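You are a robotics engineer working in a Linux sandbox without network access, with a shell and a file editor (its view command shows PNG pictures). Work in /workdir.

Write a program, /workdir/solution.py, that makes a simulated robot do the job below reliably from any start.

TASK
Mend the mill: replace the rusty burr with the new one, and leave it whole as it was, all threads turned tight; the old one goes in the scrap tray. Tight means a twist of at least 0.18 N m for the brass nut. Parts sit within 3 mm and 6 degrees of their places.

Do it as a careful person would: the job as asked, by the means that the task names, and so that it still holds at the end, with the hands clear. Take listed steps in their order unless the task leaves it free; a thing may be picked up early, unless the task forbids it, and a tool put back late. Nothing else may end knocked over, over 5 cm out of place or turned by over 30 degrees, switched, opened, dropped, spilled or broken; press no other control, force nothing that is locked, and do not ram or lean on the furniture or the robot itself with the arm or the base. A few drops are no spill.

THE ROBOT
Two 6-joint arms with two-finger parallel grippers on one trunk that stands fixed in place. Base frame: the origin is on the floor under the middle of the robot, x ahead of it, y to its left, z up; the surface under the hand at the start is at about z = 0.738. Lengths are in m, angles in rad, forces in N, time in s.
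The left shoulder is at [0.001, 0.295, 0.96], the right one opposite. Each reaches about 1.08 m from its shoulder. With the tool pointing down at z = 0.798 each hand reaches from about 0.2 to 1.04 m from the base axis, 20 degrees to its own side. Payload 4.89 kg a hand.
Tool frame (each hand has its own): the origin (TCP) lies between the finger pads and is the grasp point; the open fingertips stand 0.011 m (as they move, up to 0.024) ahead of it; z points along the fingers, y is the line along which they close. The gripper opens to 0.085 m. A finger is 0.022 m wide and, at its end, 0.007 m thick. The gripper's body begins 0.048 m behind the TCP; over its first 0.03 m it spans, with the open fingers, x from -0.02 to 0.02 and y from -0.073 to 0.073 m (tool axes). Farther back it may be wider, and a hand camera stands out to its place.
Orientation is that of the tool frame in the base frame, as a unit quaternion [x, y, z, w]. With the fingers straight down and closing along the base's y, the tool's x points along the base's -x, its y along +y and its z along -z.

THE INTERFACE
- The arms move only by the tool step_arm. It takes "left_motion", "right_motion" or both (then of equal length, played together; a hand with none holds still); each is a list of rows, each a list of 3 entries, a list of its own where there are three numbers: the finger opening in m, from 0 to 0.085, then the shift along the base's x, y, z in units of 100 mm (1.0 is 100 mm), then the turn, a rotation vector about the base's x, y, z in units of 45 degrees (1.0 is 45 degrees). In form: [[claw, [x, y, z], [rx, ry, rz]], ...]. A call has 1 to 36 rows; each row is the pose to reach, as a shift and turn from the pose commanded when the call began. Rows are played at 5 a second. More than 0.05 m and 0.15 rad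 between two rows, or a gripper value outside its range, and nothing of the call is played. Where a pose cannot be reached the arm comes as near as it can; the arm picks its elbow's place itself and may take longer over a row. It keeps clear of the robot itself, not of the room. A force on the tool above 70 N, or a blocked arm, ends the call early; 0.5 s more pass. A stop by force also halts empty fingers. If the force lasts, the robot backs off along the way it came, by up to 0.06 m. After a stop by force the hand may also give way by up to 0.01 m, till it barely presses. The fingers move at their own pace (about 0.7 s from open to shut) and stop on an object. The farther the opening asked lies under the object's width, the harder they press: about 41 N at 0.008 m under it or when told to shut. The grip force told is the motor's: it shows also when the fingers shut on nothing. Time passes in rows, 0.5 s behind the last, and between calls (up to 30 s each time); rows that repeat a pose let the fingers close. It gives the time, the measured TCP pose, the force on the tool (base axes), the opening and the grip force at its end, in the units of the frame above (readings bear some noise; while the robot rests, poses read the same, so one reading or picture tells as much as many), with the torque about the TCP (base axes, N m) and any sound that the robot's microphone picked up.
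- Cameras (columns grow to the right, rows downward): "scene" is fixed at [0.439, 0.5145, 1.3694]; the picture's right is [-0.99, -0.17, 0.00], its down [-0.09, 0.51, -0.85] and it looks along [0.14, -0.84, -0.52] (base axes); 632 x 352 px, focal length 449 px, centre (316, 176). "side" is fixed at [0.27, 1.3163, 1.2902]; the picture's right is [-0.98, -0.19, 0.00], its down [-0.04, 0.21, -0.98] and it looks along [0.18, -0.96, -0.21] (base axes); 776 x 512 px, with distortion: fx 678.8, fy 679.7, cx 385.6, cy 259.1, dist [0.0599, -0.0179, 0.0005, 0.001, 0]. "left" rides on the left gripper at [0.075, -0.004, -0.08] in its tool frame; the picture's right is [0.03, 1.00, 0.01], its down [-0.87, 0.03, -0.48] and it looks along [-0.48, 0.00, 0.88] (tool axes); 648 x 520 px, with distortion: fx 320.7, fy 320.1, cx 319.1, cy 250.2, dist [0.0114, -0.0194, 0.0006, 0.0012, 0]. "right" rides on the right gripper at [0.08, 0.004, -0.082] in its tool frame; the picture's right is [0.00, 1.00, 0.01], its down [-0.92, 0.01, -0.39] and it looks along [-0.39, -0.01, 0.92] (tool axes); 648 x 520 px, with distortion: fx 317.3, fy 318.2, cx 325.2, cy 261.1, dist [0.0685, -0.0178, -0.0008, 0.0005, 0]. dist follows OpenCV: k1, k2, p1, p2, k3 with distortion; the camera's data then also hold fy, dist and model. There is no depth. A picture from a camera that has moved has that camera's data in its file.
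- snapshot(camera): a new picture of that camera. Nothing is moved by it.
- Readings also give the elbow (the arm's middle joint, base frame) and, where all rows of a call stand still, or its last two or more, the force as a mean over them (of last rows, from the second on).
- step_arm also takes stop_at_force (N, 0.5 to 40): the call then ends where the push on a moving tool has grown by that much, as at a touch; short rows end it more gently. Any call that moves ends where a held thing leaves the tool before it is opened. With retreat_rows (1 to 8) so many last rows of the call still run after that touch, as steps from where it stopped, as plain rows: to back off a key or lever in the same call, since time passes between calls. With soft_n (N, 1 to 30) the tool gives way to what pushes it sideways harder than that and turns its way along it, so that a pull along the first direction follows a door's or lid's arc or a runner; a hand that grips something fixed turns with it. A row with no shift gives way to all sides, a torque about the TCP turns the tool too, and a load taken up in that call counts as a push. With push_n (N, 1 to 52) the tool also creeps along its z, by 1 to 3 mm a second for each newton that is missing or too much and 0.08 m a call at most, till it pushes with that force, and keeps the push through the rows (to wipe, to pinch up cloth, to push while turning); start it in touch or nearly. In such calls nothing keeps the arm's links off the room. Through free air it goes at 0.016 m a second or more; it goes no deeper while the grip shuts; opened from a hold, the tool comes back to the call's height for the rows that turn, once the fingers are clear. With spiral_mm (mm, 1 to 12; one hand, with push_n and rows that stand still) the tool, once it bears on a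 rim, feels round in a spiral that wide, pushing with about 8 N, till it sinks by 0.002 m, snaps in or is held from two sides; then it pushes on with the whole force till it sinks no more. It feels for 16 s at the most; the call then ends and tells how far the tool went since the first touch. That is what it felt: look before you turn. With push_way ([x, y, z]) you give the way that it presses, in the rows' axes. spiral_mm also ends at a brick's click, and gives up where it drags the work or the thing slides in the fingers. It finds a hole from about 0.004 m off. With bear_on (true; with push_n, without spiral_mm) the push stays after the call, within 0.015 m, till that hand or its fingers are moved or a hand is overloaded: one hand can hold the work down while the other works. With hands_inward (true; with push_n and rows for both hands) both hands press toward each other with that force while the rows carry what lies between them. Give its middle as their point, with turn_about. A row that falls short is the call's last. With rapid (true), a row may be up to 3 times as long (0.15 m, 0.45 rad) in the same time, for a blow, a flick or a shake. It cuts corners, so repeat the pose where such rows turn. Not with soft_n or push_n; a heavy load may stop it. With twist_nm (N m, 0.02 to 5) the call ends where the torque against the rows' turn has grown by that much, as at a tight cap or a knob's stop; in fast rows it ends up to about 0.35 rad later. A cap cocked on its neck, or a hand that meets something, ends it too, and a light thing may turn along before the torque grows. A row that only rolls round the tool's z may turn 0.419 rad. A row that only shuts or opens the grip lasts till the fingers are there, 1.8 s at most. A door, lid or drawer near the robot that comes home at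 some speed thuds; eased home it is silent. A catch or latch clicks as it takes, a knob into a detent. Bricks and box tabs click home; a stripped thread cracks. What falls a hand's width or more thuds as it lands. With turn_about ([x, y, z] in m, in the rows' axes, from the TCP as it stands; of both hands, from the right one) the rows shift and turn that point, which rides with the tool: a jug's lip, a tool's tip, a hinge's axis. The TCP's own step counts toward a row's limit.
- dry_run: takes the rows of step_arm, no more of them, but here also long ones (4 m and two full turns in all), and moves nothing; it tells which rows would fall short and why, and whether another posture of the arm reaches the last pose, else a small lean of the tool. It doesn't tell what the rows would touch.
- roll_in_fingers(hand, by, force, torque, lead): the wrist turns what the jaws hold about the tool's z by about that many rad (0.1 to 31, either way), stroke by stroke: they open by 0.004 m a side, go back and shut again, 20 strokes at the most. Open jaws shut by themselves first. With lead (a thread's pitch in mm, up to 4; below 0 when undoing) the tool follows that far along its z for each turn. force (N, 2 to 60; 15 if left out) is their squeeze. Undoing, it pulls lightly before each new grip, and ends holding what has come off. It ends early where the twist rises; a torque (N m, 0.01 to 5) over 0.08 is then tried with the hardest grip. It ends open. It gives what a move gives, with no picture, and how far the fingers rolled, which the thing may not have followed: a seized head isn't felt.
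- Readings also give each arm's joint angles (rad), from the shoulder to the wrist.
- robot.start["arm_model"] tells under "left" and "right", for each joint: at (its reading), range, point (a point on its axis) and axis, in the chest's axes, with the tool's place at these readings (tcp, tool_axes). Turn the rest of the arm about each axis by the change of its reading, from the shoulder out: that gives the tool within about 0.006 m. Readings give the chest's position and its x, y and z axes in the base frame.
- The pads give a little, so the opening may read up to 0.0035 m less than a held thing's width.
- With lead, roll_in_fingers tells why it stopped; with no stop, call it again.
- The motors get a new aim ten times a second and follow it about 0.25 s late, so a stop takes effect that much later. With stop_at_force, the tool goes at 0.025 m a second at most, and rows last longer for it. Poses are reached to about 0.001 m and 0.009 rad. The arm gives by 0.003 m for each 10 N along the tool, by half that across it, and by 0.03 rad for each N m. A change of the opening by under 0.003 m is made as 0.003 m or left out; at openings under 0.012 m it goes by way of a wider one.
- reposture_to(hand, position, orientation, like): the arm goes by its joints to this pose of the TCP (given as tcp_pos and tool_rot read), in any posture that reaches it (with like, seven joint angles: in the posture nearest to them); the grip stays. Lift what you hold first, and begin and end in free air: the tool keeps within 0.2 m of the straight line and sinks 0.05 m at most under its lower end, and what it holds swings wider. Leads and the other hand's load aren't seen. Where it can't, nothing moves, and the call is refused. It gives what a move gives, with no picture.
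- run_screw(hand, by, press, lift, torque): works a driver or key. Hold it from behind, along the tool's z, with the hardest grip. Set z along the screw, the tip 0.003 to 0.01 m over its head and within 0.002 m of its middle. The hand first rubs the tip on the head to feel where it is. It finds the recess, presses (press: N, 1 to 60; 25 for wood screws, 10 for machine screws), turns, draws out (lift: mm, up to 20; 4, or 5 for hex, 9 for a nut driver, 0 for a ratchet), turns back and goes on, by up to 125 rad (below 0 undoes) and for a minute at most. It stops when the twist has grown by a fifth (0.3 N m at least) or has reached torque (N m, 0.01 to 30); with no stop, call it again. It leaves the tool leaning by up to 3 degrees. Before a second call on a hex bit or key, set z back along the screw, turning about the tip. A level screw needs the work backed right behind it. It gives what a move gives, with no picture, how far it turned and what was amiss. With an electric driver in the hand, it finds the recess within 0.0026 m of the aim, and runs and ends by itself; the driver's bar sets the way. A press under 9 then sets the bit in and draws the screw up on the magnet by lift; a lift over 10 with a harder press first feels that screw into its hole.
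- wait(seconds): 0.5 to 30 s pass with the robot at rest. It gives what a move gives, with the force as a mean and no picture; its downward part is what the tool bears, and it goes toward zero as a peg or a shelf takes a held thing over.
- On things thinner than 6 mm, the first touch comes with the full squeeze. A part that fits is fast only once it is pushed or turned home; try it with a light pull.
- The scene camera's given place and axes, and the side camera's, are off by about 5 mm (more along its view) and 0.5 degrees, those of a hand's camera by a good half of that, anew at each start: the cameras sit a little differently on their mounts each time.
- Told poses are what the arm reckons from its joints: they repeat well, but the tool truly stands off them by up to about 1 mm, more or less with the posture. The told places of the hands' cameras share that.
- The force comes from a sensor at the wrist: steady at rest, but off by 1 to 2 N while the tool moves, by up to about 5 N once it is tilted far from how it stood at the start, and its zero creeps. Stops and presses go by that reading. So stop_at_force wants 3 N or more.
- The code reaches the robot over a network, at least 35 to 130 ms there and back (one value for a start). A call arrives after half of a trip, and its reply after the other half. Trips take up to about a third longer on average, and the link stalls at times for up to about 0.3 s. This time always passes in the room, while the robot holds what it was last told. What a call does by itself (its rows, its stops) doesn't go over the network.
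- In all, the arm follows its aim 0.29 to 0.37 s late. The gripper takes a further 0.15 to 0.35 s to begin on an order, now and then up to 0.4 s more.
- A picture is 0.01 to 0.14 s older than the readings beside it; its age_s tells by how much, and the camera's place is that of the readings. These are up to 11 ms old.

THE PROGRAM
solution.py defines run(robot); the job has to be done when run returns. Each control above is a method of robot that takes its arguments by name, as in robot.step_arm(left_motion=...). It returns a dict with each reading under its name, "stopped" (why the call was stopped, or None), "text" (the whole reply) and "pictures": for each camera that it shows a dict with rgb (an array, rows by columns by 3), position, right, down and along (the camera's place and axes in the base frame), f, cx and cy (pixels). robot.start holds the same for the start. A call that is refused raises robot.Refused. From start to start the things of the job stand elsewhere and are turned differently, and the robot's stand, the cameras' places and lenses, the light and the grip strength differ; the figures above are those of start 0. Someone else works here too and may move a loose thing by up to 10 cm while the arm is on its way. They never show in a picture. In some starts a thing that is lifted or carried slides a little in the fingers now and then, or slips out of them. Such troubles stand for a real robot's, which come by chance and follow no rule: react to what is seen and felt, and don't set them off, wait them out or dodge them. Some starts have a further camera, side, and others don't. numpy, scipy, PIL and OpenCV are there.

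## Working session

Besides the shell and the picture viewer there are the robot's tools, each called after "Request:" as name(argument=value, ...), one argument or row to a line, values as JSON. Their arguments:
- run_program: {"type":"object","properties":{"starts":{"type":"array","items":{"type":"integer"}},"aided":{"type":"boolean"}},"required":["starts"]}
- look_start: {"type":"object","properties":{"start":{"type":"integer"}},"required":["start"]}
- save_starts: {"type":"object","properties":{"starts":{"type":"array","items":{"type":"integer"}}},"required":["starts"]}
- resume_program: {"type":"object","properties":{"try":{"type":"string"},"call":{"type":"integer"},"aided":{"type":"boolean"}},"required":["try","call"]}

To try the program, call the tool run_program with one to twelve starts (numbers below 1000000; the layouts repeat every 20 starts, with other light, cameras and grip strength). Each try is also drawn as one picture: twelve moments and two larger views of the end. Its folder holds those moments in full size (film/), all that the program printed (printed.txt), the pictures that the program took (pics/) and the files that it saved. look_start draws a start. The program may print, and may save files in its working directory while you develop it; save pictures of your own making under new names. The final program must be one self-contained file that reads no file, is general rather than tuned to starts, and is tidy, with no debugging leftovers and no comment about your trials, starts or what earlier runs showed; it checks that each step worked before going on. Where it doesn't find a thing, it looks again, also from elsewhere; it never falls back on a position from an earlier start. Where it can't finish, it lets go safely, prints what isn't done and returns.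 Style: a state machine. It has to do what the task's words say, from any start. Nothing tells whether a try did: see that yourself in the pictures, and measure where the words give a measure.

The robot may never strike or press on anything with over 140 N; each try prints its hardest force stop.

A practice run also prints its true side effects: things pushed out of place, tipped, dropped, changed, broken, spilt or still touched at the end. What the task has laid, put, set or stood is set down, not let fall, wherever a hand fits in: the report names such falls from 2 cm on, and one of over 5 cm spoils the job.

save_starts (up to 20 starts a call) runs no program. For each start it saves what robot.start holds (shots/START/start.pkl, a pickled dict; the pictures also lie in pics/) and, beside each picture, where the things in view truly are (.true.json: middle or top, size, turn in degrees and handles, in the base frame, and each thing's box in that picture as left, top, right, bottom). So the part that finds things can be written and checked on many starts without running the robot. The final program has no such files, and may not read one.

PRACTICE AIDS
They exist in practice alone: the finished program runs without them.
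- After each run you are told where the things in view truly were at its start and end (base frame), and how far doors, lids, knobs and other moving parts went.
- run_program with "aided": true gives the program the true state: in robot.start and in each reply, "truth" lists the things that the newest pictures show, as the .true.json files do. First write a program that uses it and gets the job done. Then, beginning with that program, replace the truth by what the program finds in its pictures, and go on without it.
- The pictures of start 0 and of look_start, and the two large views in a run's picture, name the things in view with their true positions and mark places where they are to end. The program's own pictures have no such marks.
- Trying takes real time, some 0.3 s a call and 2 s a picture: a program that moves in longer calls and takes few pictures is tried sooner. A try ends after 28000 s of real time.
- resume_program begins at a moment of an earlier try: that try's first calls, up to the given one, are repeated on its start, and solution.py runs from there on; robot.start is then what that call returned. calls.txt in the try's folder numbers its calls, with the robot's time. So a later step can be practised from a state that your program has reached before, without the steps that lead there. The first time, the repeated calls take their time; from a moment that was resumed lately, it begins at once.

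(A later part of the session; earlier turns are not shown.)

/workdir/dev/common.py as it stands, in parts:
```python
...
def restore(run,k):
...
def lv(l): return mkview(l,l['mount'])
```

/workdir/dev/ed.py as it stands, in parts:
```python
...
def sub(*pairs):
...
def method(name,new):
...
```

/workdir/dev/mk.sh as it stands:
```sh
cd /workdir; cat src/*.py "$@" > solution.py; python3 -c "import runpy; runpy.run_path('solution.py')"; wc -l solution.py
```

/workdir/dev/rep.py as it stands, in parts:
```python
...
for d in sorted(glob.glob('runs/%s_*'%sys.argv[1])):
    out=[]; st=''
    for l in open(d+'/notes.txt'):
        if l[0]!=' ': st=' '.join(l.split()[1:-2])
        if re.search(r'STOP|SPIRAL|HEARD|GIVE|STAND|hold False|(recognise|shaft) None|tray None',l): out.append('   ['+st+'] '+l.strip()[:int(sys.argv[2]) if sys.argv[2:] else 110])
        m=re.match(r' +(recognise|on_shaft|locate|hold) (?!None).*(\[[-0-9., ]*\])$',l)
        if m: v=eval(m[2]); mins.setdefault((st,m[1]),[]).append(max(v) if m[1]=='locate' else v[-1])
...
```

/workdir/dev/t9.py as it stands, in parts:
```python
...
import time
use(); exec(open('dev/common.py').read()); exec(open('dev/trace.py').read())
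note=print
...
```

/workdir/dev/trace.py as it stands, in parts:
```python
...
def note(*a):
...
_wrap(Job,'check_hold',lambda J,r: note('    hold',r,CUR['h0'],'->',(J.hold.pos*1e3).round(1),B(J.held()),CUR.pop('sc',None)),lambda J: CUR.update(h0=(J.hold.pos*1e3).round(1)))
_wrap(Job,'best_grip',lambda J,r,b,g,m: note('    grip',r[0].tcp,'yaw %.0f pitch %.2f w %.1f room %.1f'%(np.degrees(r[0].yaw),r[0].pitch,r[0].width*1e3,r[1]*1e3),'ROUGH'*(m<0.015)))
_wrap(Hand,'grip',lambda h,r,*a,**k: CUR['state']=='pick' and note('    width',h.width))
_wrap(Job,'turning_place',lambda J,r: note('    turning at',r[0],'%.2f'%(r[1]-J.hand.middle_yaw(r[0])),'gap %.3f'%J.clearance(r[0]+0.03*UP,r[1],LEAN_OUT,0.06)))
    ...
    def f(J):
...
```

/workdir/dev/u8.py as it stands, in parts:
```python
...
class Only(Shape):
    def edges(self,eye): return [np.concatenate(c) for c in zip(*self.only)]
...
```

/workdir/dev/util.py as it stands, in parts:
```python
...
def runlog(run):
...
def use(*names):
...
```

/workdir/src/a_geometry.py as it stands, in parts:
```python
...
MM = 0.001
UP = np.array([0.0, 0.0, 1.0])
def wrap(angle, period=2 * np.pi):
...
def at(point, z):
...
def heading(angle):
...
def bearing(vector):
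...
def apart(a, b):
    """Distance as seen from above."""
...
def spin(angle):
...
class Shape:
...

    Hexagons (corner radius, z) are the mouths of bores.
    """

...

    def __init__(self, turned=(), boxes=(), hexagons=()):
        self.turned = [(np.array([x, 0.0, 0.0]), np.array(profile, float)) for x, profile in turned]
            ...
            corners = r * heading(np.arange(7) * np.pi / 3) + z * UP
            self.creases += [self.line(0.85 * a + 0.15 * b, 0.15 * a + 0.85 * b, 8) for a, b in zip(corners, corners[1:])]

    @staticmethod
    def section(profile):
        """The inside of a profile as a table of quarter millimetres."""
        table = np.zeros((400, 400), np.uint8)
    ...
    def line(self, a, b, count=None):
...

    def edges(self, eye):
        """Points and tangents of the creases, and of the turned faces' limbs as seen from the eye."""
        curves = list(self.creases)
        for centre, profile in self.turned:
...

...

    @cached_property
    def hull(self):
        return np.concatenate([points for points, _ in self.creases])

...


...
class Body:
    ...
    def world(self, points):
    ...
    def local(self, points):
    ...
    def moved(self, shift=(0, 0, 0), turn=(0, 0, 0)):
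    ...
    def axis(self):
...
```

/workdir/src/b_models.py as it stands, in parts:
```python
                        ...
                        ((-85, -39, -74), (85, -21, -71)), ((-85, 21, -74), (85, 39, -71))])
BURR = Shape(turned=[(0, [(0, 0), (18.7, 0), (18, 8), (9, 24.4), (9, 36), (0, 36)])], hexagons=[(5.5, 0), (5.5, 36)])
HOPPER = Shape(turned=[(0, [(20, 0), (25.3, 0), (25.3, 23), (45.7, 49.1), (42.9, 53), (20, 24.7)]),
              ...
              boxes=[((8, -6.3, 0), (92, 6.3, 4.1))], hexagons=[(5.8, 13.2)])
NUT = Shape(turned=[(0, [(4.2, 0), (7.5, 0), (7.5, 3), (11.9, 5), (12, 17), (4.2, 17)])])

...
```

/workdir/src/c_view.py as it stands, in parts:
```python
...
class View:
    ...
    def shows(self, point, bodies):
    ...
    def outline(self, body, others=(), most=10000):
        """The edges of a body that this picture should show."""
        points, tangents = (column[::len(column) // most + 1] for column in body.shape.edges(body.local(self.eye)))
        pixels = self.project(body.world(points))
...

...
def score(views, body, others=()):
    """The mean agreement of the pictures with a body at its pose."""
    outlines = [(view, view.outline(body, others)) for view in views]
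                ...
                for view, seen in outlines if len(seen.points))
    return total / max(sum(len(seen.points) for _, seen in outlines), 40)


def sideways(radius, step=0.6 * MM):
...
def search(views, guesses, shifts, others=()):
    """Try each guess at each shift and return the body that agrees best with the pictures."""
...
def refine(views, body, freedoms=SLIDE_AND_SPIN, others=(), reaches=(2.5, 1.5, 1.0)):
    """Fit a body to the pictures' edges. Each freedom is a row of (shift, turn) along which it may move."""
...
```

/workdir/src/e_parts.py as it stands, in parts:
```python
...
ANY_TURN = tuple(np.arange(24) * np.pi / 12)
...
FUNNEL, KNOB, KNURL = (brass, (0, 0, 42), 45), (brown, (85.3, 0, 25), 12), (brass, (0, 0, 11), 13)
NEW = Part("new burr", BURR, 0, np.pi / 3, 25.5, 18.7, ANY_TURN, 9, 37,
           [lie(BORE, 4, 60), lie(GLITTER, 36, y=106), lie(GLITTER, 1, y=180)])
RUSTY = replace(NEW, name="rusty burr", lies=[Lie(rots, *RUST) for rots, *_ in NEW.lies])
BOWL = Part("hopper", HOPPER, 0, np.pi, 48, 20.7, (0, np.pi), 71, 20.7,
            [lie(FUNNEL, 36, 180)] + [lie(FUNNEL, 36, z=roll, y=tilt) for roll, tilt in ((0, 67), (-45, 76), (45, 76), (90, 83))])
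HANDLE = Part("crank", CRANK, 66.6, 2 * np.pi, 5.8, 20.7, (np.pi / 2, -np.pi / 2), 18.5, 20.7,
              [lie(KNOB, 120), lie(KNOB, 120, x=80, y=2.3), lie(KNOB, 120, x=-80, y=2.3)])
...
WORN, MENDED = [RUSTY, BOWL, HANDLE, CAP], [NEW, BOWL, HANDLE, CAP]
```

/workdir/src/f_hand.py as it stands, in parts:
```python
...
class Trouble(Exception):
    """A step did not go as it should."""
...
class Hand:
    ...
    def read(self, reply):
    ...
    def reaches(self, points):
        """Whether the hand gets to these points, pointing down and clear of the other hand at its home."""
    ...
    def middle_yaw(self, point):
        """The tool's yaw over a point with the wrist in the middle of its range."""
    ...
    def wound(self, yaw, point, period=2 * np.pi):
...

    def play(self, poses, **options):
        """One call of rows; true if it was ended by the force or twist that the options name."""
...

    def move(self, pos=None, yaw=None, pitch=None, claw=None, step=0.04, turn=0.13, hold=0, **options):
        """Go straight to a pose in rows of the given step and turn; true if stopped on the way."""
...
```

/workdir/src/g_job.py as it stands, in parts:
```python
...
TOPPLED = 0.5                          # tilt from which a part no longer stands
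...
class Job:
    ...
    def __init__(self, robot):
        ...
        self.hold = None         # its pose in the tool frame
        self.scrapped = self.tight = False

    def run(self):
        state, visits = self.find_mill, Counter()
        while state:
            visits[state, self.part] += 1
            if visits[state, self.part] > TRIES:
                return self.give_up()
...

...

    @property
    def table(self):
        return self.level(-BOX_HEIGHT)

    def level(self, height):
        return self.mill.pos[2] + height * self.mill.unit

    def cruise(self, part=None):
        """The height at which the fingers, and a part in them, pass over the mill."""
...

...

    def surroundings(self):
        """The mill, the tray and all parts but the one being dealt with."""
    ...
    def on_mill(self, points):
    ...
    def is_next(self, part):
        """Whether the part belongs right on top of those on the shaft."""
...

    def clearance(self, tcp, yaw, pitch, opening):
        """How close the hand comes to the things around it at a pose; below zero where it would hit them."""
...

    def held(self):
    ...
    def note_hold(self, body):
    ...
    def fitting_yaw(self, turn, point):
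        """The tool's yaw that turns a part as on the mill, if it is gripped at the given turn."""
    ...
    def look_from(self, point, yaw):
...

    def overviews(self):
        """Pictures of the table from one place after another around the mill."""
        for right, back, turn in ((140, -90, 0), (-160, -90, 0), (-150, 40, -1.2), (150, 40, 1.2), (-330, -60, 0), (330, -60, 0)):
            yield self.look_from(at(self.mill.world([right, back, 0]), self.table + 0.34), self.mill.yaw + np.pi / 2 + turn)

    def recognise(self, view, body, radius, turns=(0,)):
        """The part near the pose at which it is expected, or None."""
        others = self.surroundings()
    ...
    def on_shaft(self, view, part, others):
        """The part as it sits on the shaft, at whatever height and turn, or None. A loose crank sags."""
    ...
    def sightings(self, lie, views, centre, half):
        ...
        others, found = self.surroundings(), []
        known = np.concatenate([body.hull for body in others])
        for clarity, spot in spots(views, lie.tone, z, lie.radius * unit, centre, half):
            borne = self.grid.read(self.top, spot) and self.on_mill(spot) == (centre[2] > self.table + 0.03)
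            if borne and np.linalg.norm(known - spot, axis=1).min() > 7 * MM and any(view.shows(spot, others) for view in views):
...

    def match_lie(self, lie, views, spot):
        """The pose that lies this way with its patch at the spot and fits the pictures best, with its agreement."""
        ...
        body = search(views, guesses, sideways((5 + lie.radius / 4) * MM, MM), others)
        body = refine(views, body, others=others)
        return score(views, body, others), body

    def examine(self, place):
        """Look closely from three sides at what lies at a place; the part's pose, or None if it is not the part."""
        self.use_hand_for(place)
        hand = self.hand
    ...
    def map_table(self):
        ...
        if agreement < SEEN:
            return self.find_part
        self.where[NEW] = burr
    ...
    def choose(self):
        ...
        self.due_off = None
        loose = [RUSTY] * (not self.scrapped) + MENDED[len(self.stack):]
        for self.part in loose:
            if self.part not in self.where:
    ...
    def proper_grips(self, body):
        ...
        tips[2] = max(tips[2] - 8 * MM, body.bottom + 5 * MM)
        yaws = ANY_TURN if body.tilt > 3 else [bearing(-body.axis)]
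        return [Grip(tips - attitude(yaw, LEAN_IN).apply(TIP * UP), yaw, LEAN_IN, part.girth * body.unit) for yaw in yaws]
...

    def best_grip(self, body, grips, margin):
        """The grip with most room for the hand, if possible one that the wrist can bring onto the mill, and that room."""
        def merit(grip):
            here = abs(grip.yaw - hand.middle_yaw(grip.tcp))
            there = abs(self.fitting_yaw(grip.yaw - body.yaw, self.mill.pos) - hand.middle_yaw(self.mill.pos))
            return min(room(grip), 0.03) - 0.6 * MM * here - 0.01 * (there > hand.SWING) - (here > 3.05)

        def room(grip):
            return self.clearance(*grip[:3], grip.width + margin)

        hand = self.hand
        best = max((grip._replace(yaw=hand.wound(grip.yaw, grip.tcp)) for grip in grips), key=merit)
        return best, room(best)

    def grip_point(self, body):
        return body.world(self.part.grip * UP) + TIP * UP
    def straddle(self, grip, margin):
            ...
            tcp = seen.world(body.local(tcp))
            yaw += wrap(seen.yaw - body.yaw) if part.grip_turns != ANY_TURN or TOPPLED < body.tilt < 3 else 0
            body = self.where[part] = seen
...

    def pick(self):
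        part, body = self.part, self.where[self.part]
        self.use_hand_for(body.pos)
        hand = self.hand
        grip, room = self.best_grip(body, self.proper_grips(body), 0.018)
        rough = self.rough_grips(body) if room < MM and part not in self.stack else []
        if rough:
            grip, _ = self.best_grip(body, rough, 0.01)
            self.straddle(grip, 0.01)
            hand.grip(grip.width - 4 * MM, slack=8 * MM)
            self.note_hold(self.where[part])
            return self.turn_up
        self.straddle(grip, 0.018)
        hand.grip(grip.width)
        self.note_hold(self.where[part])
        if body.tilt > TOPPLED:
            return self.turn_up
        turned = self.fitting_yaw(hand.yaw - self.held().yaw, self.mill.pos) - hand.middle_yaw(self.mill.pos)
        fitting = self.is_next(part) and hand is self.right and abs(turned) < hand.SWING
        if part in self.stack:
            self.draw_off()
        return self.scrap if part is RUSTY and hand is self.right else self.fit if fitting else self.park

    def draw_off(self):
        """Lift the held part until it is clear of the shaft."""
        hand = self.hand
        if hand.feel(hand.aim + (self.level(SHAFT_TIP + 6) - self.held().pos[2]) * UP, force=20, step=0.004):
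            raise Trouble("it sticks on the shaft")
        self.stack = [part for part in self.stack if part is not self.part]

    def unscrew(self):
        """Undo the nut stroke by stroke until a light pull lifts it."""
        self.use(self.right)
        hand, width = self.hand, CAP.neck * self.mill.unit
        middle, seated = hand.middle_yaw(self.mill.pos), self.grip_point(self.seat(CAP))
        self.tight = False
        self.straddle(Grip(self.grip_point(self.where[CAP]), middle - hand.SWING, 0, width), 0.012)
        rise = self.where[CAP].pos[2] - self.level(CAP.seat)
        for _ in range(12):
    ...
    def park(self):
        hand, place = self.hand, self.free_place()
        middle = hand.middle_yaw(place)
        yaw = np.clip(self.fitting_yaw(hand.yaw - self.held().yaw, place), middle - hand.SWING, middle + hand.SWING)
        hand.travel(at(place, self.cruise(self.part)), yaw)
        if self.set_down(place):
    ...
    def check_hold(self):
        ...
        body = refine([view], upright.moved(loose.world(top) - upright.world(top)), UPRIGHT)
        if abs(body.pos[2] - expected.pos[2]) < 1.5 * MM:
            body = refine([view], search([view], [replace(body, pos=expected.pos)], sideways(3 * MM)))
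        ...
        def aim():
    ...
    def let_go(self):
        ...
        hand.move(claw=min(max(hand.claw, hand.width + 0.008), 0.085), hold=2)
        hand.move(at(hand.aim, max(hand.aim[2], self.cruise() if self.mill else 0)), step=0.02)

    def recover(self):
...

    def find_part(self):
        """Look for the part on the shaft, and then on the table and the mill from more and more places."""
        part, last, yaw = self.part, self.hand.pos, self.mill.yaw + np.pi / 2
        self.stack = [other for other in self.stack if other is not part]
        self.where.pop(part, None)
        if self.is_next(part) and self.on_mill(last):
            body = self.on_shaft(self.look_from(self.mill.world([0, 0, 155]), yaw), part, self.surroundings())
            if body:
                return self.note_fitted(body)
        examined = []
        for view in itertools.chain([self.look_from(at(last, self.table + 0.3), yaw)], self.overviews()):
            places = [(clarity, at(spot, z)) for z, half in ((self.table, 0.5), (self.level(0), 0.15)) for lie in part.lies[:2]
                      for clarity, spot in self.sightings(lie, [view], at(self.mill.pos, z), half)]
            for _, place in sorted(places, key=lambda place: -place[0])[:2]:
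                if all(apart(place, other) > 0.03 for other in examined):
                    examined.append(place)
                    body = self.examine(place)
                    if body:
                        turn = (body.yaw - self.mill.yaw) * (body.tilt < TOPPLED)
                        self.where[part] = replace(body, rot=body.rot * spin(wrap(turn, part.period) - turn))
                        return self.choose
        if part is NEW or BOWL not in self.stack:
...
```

View /workdir/v/u1.png

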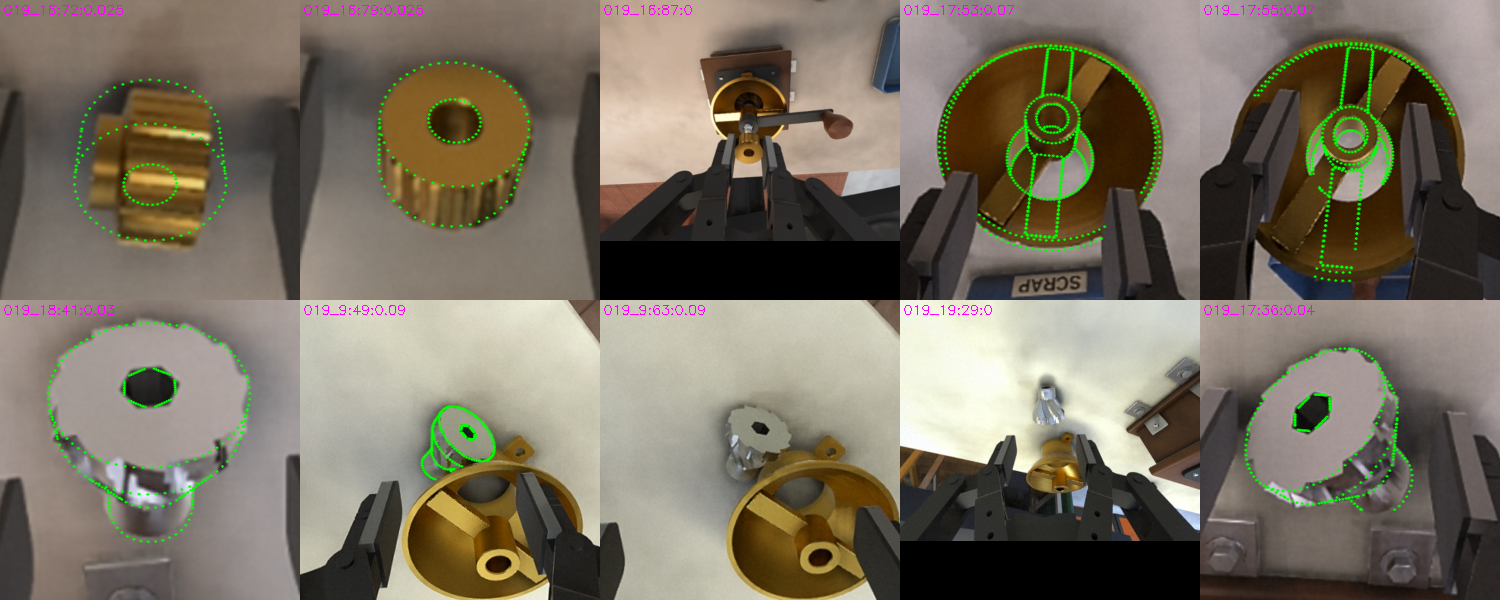

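```bash
cd /workdir/dev && python3 - <<'E'
from ed import *
sub('''    Hexagons (corner radius, z) are the mouths of bores.
''','''    Hexagons (corner radius, z) are the mouths of bores. A rib [(r, degrees, z), ...] is repeated
    all round as teeth or knurling, which stand out when the shape lies on its side.
''','hexagons=()):','hexagons=(), rib=()):',
'''for a, b in zip(corners, corners[1:])]

''','''for a, b in zip(corners, corners[1:])]
        ribs = [[r * heading(np.radians(turn + angle)) + z * UP for r, angle, z in rib] for turn in range(0, 360, 40)]
        self.ribs = [self.line(a, b) for corners in ribs for a, b in zip(corners, corners[1:])]

''','def edges(self, eye):','def edges(self, eye, ribbed):','curves = list(self.creases)','curves = self.creases + (self.ribs if ribbed else [])',
'body.shape.edges(body.local(self.eye)))','edges)','''        points, tangents = (column''','''        edges = body.shape.edges(body.local(self.eye), body.on_side)
        points, tangents = (column''',
'''    @cached_property
    def middle(self):''','''    @property
    def on_side(self):
        return abs(self.axis[2]) < 0.7

    @cached_property
    def middle(self):''','TOPPLED < body.tilt < 3','body.on_side','ANY_TURN if body.tilt > 3 else [bearing(-body.axis)]','[bearing(-body.axis)] if body.tilt < 2.9 else ANY_TURN',
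'hexagons=[(5.5, 0), (5.5, 36)])','''hexagons=[(5.5, 0), (5.5, 36)],
             rib=[(18.9, 0, 0), (18.2, -6, 8), (13.7, -20, 16.2), (9.2, -36, 24.4), (9.2, -36, 36)])''',
'(7.5, 3), (11.9, 5), (12, 17), (4.2, 17)])])','(7.5, 3.7), (11.9, 4.6), (12, 17), (4.2, 17)])],\n            rib=[(12.2, 0, 5), (12.2, 0, 17)])',
'''[lie(FUNNEL, 36, 180)] + [lie(FUNNEL, 36, z=roll, y=tilt) for roll, tilt in ((0, 67), (-45, 76), (45, 76), (90, 83))]''','[lie(FUNNEL, 36, 180), lie(FUNNEL, 72, y=67.5)]',
'y=106','y=107.5',
'''        body = refine(views, body, others=others)
        return score''','''        body = refine(views, body, others=others)
        if body.on_side and self.part is not HANDLE:
            rolled = [body.moved(turn=roll * body.axis) for roll in np.arange(0, self.part.period, 0.08)]
            body = refine(views, search(views, rolled, sideways(0), others), others=others, reaches=(1.5, 1.0))
        return score''')
E
cd .. && cat > dev/u10.py <<'E'
import sys,time; sys.path.insert(0,'dev')
from util import *
use(); exec(open('dev/common.py').read())
from multiprocessing import Pool
def tr(l): return (l.get('truth') or {}).get({'crank':'iron crank'}.get(l['job']['part'],l['job']['part']))
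def one(a):
    run,k=a; J,L=restore(run,k); V=[lv(L[i]) for i in (k-2,k-1,k)]; t=tr(L[k]) or tr(L[k-1]); place=at(L[k]['pos'],J.level(0) if J.on_mill(L[k]['pos']) else J.table); out=[]
    for lie in J.part.lies:
        for _,spot in J.sightings(lie,V,place,0.1)[:1]:
            s,b=J.match_lie(lie,V,spot); out.append('%3.0f:%.2f(%.0f)'%(np.degrees(b.tilt),s,np.linalg.norm(b.middle-t['centre'])*1e3 if t else -1))
    return '%s %d %s tilt %s d%.0f '%(run[-7:],k,J.part.name,t and t['tilt'],apart(place,t['centre'])*1e3 if t else -1)+' '.join(out)
jobs=[]
for d in sorted(glob.glob('runs/%s*'%sys.argv[1])):
    n=open(d+'/notes.txt').read().split('\n'); jobs+=[(d[5:],int(a.split()[-1])) for a,b in zip(n,n[1:]) if 'examine' in b]
if __name__=='__main__':
    with Pool(2) as p: print('\n'.join(p.map(one,jobs)))
E
OMP_NUM_THREADS=1 python3 dev/u10.py 019
```

```text
start16 15 crank tilt 0 d42   0:0.59(2)  80:0.15(13)  80:0.14(11)
start16 26 new burr tilt 108 d349   0:0.08(230) 108:0.10(285) 180:0.11(277)
start16 29 new burr tilt 108 d3   0:0.03(17) 108:0.29(2) 180:0.09(4)
start16 36 new burr tilt 0 d2   0:0.49(1) 108:0.09(116) 180:0.03(110)
start16 57 crank tilt 0 d40   0:0.59(1)  80:0.09(9)  80:0.13(10)
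start16 69 brass nut tilt 90 d1   0:0.33(5)  90:0.33(2) 180:0.24(6)
start16 76 brass nut tilt 90 d2   0:0.30(5)  90:0.37(2) 180:0.24(6)
start16 83 brass nut tilt 0 d2   0:0.67(1)  90:0.21(4) 180:0.34(1)
start17 14 brass nut tilt 0 d1   0:0.63(0)  90:0.25(9) 180:0.38(0)
start17 18 crank tilt 80 d40   0:0.13(12)  80:0.18(86)  80:0.56(1)
start17 22 hopper tilt 68 d4   0:0.08(23)  68:0.43(0)
start17 33 new burr tilt 108 d2   0:0.03(129) 108:0.30(0) 180:0.11(8)
start17 40 new burr tilt 108 d7   0:0.04(118) 107:0.38(1) 180:0.11(7)
start17 47 new burr tilt 0 d4   0:0.50(1) 107:0.07(123) 180:0.09(119)
start17 59 hopper tilt 68 d4   0:0.09(24)  68:0.43(0)
start17 66 hopper tilt 68 d4   0:0.06(6)  68:0.42(0)
start17 74 hopper tilt 68 d205 
start17 77 hopper tilt 68 d261 
start17 82 hopper tilt 68 d5   0:0.07(6)  68:0.42(0)
start17 92 hopper tilt 68 d6   0:0.06(6)  68:0.41(0)
start18 18 rusty burr tilt 108 d9   0:0.18(9) 107:0.43(2) 180:0.13(9)
start18 25 rusty burr tilt 0 d1   0:0.62(1) 107:0.11(8) 180:0.24(1)
start18 39 new burr tilt 108 d2   0:0.06(18) 108:0.32(2) 180:0.14(8)
start18 45 new burr tilt 108 d2   0:0.06(18) 108:0.31(1) 180:0.14(8)
start18 51 new burr tilt 108 d5   0:0.10(93) 108:0.31(1) 180:0.13(8)
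start18 57 new burr tilt 108 d4   0:0.08(93) 107:0.30(1) 180:0.11(8)
start18 63 new burr tilt 108 d2   0:0.08(100) 108:0.33(1) 180:0.15(8)
start19 16 crank tilt 80 d50   0:0.13(13)  80:0.17(84)  80:0.56(1)
start19 28 new burr tilt 108 d22   0:0.02(126) 108:0.33(0) 180:0.14(10)
_start8 23 new burr tilt 0 d8   0:0.51(1) 108:0.12(86) 180:0.14(10)
_start8 38 crank tilt 0 d54   0:0.60(1)  80:0.16(12)  80:0.13(11)
_start9 14 brass nut tilt 180 d1   0:0.41(0)  90:0.18(7) 180:0.55(0)
_start9 20 rusty burr tilt 108 d2   0:0.19(5) 108:0.36(0) 180:0.15(9)
_start9 27 rusty burr tilt 0 d4   0:0.59(0) 108:0.12(6) 180:0.11(10)
_start9 41 new burr tilt 108 d248   0:0.04(299)
_start9 45 new burr tilt 108 d253   0:0.07(297)
_start9 48 new burr tilt 108 d23   0:0.01(116) 107:0.36(1) 180:0.17(7)
_start9 53 new burr tilt 108 d234   0:0.03(333) 108:0.16(282)
_start9 56 new burr tilt 108 d21   0:0.01(116) 107:0.20(4) 180:0.15(7)
_start9 61 new burr tilt 108 d234   0:0.03(331) 108:0.02(343) 180:0.01(345)
_start9 64 new burr tilt 108 d14   0:0.37(47) 108:0.32(1) 180:0.17(7)
_start9 69 new burr tilt 108 d49   0:0.11(59) 108:0.27(3) 180:0.13(11)
_start9 72 new burr tilt 108 d17   0:0.23(47) 108:0.22(5) 180:0.12(18)
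```

```bash
cd /workdir/dev && python3 - <<'E'
from ed import *
sub('''    Hexagons (corner radius, z) are the mouths of bores. A rib [(r, degrees, z), ...] is repeated
    all round as teeth or knurling, which stand out when the shape lies on its side.
''','''    Hexagons (corner radius, z) are the mouths of bores.
''','hexagons=(), rib=()):','hexagons=()):',
'''        ribs = [[r * heading(np.radians(turn + angle)) + z * UP for r, angle, z in rib] for turn in range(0, 360, 40)]
        self.ribs = [self.line(a, b) for corners in ribs for a, b in zip(corners, corners[1:])]
''','','def edges(self, eye, ribbed):','def edges(self, eye):','curves = self.creases + (self.ribs if ribbed else [])','curves = list(self.creases)',
'body.local(self.eye), body.on_side)','body.local(self.eye))',
''',
             rib=[(18.9, 0, 0), (18.2, -6, 8), (13.7, -20, 16.2), (9.2, -36, 24.4), (9.2, -36, 36)])''',')',
',\n            rib=[(12.2, 0, 5), (12.2, 0, 17)])',')',
'''    """The mean agreement of the pictures with a body at its pose."""''','''    """The mean agreement of the pictures with a body, with an allowance for the ragged outline of one on its side."""''',
'''    return total / max(sum''','''    return total * (1.5 if body.on_side else 1) / max(sum''')
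E
cd .. && cat > dev/u11.py <<'E'
import sys,time; sys.path.insert(0,'dev')
from util import *
use(); exec(open('dev/common.py').read())
def tr(l): return (l.get('truth') or {}).get({'crank':'iron crank'}.get(l['job']['part'],l['job']['part']))
for d in sorted(glob.glob('runs/%s*'%sys.argv[1])):
    run=d[5:]; L=runlog(run); seen=set()
    for k,l in enumerate(L):
        if l['state']=='find_part' and abs(l['pos'][2]-l['job']['mill'][0][2]-0.226)<0.01 and tr(l):
            J,L=restore(run,k); t=tr(l); key=(J.part,round(t['centre'][0],2))
            if key in seen: continue
            seen.add(key); v=lv(l)
            P=[(c,lie.tone.__name__[:2],s,z) for z,half in ((J.table,0.5),(J.level(0),0.15)) for lie in J.part.lies[:2] for c,s in J.sightings(lie,[v],at(J.mill.pos,z),half)]
            print(run[-7:],k,J.part.name,t['tilt'],' '.join('%s%.2f%s'%(n,c,'*' if apart(s,t['centre'])<(0.06 if J.part is HANDLE else 0.025) else tuple(J.mill.local(s)[:2].round().astype(int).tolist())) for c,n,s,z in sorted(P,key=lambda p:-p[0])[:6]).replace(', ',','))
E
python3 dev/u11.py 019
```

```text
start16 12 crank 0 br0.41* br0.41* br0.34(31,-53) br0.33(41,-51) br0.23(-57,39) br0.23(-28,49)
start16 23 new burr 108 da0.29(141,-136) st0.25* st0.19(-178,197) da0.18* da0.14(-13,-66) da0.14(-167,-66)
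start16 33 new burr 0 da0.19* st0.19* st0.12(173,278) da0.11(135,132) st0.09(238,94) st0.08(218,467)
start16 54 crank 0 br0.41* br0.41* br0.34(31,-53) br0.34(41,-51) br0.23(-57,39) br0.22(-25,47)
start16 66 brass nut 90 br0.40* br0.40* br0.10(67,539) br0.07(67,539)
start16 80 brass nut 0 br0.40* br0.40* br0.20(297,418) br0.20(299,421) br0.17(285,377) br0.17(285,377)
start17 11 brass nut 0 br0.39* br0.39* br0.15(4,-25)
start17 15 crank 80 br0.40* br0.40* br0.28(46,-28) br0.28(35,-38) br0.18(-44,42) br0.18(-37,53)
start17 19 hopper 68 br0.40* br0.40* br0.12(79,-7) br0.12(77,2)
start17 30 new burr 108 st0.35* st0.29(269,11) st0.24(141,287) da0.22(-380,279) st0.19(82,26) st0.19(83,-29)
start17 37 new burr 108 st0.31* da0.21* st0.21(150,241) st0.18(142,194) st0.16(136,155) da0.14*
start17 44 new burr 0 st0.27* st0.20(150,241) da0.18* st0.17(144,201) st0.16(138,162) da0.14(319,7)
start18 15 rusty burr 108 br0.40* br0.40* br0.29(-35,43) br0.29(-32,43) br0.27(-29,-50) br0.27(-33,-50)
start18 22 rusty burr 0 br0.41* br0.41* br0.19(62,2)
start18 36 new burr 108 st0.32* da0.29(145,-130) st0.22(250,-12) st0.22(-122,173) da0.19(-177,-130) da0.17(-226,-13)
start19 13 crank 80 br0.40* br0.39* br0.36(-50,32) br0.36(-54,507) br0.35(-51,42) br0.32(50,-22)
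start19 25 new burr 108 da0.26* st0.21* st0.19(-5,504) da0.16* da0.13(-101,-135) da0.09(280,41)
_start8 20 new burr 0 st0.27* da0.21* da0.19(-289,-77) da0.19(-277,-87) da0.17(-22,-35) da0.16(-21,23)
_start8 35 crank 0 br0.41* br0.41* br0.30(-62,24) br0.28(-56,38) br0.27(43,-27) br0.26(34,-37)
_start9 11 brass nut 180 br0.41* br0.41* br0.04(-1,-47) br0.04(1,-46)
_start9 17 rusty burr 108 br0.35* br0.34* br0.32(-35,43) br0.30(-35,43) br0.26(-32,-50) br0.26(-35,-50)
_start9 24 rusty burr 0 br0.41* br0.41* br0.27(-6,37) br0.26(-10,41) br0.02(69,-1)
_start9 38 new burr 108 da0.26(44,-109) da0.25(-36,245) st0.21* da0.20* da0.16(154,-111) da0.16*
```

```bash
cd /workdir && cat > dev/u12.py <<'E'
import sys,time; sys.path.insert(0,'dev')
from util import *
use(); exec(open('dev/common.py').read())
for d in sorted(glob.glob('runs/01[679]_*')):
    run=d[5:]; L=runlog(run); ks=[k for k,l in enumerate(L) if l['state']=='map_table']; J,L=restore(run,ks[0])
    V=[lv(L[k]) for k in ks]; J.overviews=lambda: iter(V); J.map_table(); b=J.where[NEW]; out=[]
    for lie in NEW.lies[:2]:
      for v in V:
        if v.shows(b.middle,J.surroundings()):
            S=J.sightings(lie,[v],at(J.mill.pos,J.table),0.5); out.append(next(('%d:%.2f'%(i,c) for i,(c,s) in enumerate(S) if apart(s,b.pos)<0.035),'--'))
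      out.append('|')
    print(run,*out)
E
python3 dev/u12.py
```

```text
016_start100 0:0.25 0:0.24 2:0.15 0:0.26 | 0:0.27 0:0.32 1:0.26 0:0.23 |
016_start101 0:0.31 0:0.30 0:0.29 | 0:0.25 0:0.30 0:0.26 |
016_start102 0:0.34 0:0.30 0:0.37 | 0:0.24 0:0.29 0:0.30 |
016_start107 0:0.31 0:0.28 0:0.29 | 0:0.33 0:0.35 0:0.25 |
017_start103 0:0.31 0:0.22 0:0.28 | 0:0.18 0:0.28 0:0.30 |
017_start104 0:0.34 0:0.26 0:0.32 0:0.36 | 0:0.15 0:0.22 0:0.29 0:0.31 |
017_start105 0:0.32 0:0.26 0:0.29 0:0.34 | 0:0.23 1:0.27 0:0.31 0:0.33 |
017_start106 0:0.22 | 2:0.18 |
017_start108 0:0.32 0:0.29 0:0.33 | 0:0.28 0:0.33 0:0.29 |
017_start109 0:0.33 0:0.30 0:0.31 | 0:0.23 0:0.29 0:0.30 |
017_start110 0:0.25 | 0:0.23 |
017_start111 0:0.30 0:0.30 0:0.24 0:0.29 | 2:0.15 0:0.25 0:0.30 0:0.20 |
017_start112 0:0.35 0:0.33 0:0.28 | 0:0.30 0:0.31 0:0.23 |
017_start113 0:0.34 0:0.25 0:0.25 | 0:0.26 0:0.30 0:0.23 |
017_start114 0:0.31 0:0.26 0:0.29 13:0.03 | 0:0.27 0:0.32 0:0.25 -- |
017_start115 0:0.32 0:0.31 0:0.25 | 0:0.30 0:0.34 0:0.25 |
019_start16 0:0.31 0:0.30 0:0.29 -- | 0:0.19 0:0.19 0:0.30 4:0.06 |
019_start17 0:0.34 0:0.28 1:0.19 | 0:0.32 1:0.33 2:0.25 |
019_start18 0:0.31 0:0.28 0:0.18 0:0.28 | 0:0.32 0:0.35 0:0.33 0:0.22 |
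019_start19 0:0.33 0:0.24 0:0.33 | 1:0.12 0:0.25 0:0.28 |
019_start8 0:0.34 0:0.28 0:0.35 16:0.07 | 0:0.33 0:0.31 1:0.19 1:0.23 |
019_start9 0:0.35 0:0.25 0:0.27 | 0:0.22 0:0.24 0:0.24 |
```

```bash
cd /workdir/dev && python3 - <<'E'
from ed import *
sub('''            visits[state, self.part] += 1
''','''            visits[state, self.part] += state != self.choose
''','''        self.scrapped = self.tight = False
''','''        self.scrapped = self.tight = False
        self.swerves = itertools.cycle((0, 0.6, -0.6))  # so that a second search is not like the first
''','''        if abs(body.pos[2] - expected.pos[2]) < 1.5 * MM:''','''        if body.pos[2] > expected.pos[2] - 1.5 * MM:''',
'''borne = self.grid.read(self.top, spot) and''','''borne = self.grid.read(off_top, spot) < 0.015 and''',
'''        known = np.concatenate([body.hull for body in others])
''','''        known, off_top = np.concatenate([body.hull for body in others]), self.grid.room(~self.top)
''','''        hand.move(at(hand.aim, max(hand.aim[2], self.cruise() if self.mill else 0)), step=0.02)
''','''        hand.move(at(hand.aim, max(hand.aim[2], self.cruise() if self.mill else 0)), hand.eased(hand.yaw, hand.aim), step=0.02)
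''','''        middle = hand.middle_yaw(place)
        yaw = np.clip(self.fitting_yaw(hand.yaw - self.held().yaw, place), middle - hand.SWING, middle + hand.SWING)
''','''        yaw = hand.eased(self.fitting_yaw(hand.yaw - self.held().yaw, place), place)
''','''    def play(self''','''    def eased(self, yaw, point):
        """The nearest yaw that keeps the wrist well off its stops."""
        middle = self.middle_yaw(point)
        return np.clip(yaw, middle - self.SWING, middle + self.SWING)

    def play(self''')
method('overviews','''
    def overviews(self):
        """Pictures of the table from one place after another around the mill."""
        ahead = self.mill.yaw + np.pi / 2 + next(self.swerves)
        for right, back, turn in ((140, -90, 0), (-160, -90, 0), (-150, 40, -1.2), (150, 40, 1.2), (-330, -60, 0), (330, -60, 0)):
            yield self.look_from(at(self.mill.world([right, back, 0]), self.table + 0.34), ahead + turn)
''')
method('use_hand_for','''
    def hands_for(self, point):
        return [hand for hand in (self.right, self.left) if hand.reaches(at(point, self.cruise(self.part) + 0.01))]

    def use_hand_for(self, point):
        if not self.hands_for(point):
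            raise Trouble("it is out of reach")
        self.use(self.hands_for(point)[0])
''')
method('best_grip','''
    def best_grip(self, body, grips, margin):
        """The grip with most room for the hand, if possible one that the wrist can bring onto the mill, and that room."""
        hand, best = self.hand, (-np.inf, None, -np.inf)
        for grip in grips:
            grip = grip._replace(yaw=hand.wound(grip.yaw, grip.tcp))
            here = abs(grip.yaw - hand.middle_yaw(grip.tcp))
            there = abs(self.fitting_yaw(grip.yaw - body.yaw, self.mill.pos) - hand.middle_yaw(self.mill.pos))
            room = self.clearance(grip.tcp, grip.yaw, grip.pitch, grip.width + margin)
            merit = min(room, 0.03) - 0.6 * MM * here - 0.01 * (there > hand.SWING)
            wrist = at(grip.tcp + hand.TOOL_LENGTH * grip.pitch * heading(grip.yaw), self.cruise())
            if here < 2.85 and hand.reaches(wrist) and merit > best[0]:
                best = merit, grip, room
        return best[1:]
''')
method('pick','''
    def pick(self):
        """Take the part for whatever comes next with it."""
        part, body = self.part, self.where[self.part]
        self.use_hand_for(body.pos)
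        hand = self.hand
        grip, room = self.best_grip(body, self.proper_grips(body), 0.018)
        if room < MM and part not in self.stack:
            return self.pick_out
        self.straddle(grip, 0.018)
        hand.grip(grip.width)
        self.note_hold(self.where[part])
        if body.tilt > TOPPLED:
            return self.turn_up
        turned = self.fitting_yaw(hand.yaw - self.held().yaw, self.mill.pos) - hand.middle_yaw(self.mill.pos)
        fitting = self.is_next(part) and abs(turned) < hand.SWING
        if part in self.stack:
            self.draw_off()
        if hand is self.left:
            return self.park
        return self.scrap if part is RUSTY else self.fit if fitting else self.park

    def pick_out(self):
        """Take a hemmed-in part by any grip; if there is none, move its neighbour away first."""
        body = self.where[self.part]
        grip, room = self.best_grip(body, self.rough_grips(body), 0.01)
        gaps = {part: apart(other.hull, body.middle).min() for part, other in self.where.items()
                if part in self.loose_parts() and part is not self.part}
        if room < 0 and min(gaps.values(), default=1) < 0.05:
            self.part = min(gaps, key=gaps.get)
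            return self.pick
        if not grip:
            raise Trouble("there is no room for the fingers")
        self.straddle(grip, 0.01)
        self.hand.grip(grip.width - 4 * MM, slack=8 * MM)
        self.note_hold(self.where[self.part])
        return self.turn_up
''')
sub('''        loose = [RUSTY] * (not self.scrapped) + MENDED[len(self.stack):]
''','''        loose = self.loose_parts()
''','''    def clearance(''','''    def loose_parts(self):
        """The parts that are yet to be put in their places, in that order."""
        return [RUSTY] * (not self.scrapped) + MENDED[len(self.stack):]

    def clearance(''')
method('find_part','''
    def find_part(self):
        """Look for the part on the shaft, and then on the table and the mill from more and more places."""
        part, last, yaw = self.part, self.hand.pos, self.mill.yaw + np.pi / 2
        self.stack = [other for other in self.stack if other is not part]
        self.where.pop(part, None)
        if self.is_next(part) and self.on_mill(last):
            body = self.on_shaft(self.look_from(self.mill.world([0, 0, 155]), yaw), part, self.surroundings())
            if body:
                return self.note_fitted(body)
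        for place in self.likely_places(itertools.chain([self.look_from(at(last, self.table + 0.3), yaw)], self.overviews())):
            body = self.examine(place)
            if body:
                turn = (body.yaw - self.mill.yaw) * (body.tilt < TOPPLED)
                self.where[part] = replace(body, rot=body.rot * spin(wrap(turn, part.period) - turn))
                return self.choose
        if part is NEW or BOWL not in self.stack:
            raise Trouble("it is not to be seen")
        self.due_off = self.due_off or BOWL  # it may have fallen into the hopper
        return self.choose
''')
sub('''    def match_lie(''','''    def likely_places(self, views):
        """From each picture in turn, the two clearest new places on the table or the mill where the part may lie."""
        named = []
        for view in views:
            seen = [(clarity, at(spot, z)) for z, half in ((self.table, 0.6), (self.level(0), 0.15))
                    for clarity, spot in self.sightings(self.part.lies[1], [view], at(self.mill.pos, z), half)]
            places = [place for clarity, place in sorted(seen, key=lambda sighting: -sighting[0])
                      if clarity > 0.12 and self.hands_for(place) and all(apart(place, other) > 0.03 for other in named)]
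            named += places[:2]
            yield from places[:2]

    def match_lie(''')
s=open('trace.py').read()
s=s.replace("lambda J,r,b,g,m: note(","lambda J,r,b,g,m: r[0] and note(").replace("turn_up","turn_up pick_out").replace("CUR['state']=='pick'","CUR['state'][:4]=='pick'")
open('trace.py','w').write(s)
E
cd .. && sed -i 's/GIVE|STAND/GIVE|TURN_UP|PICK_OUT|examine|CHAOS/; s/recognise|on_shaft|locate|hold/recognise|on_shaft|examine|hold/; s/==.locate./=="examine"/' dev/rep.py && sed -i "s/out=\[\]; st=''/out=[]; st=tw=mill=''/" dev/rep.py && sh dev/mk.sh dev/trace.py
```

```text
1384 solution.py
```

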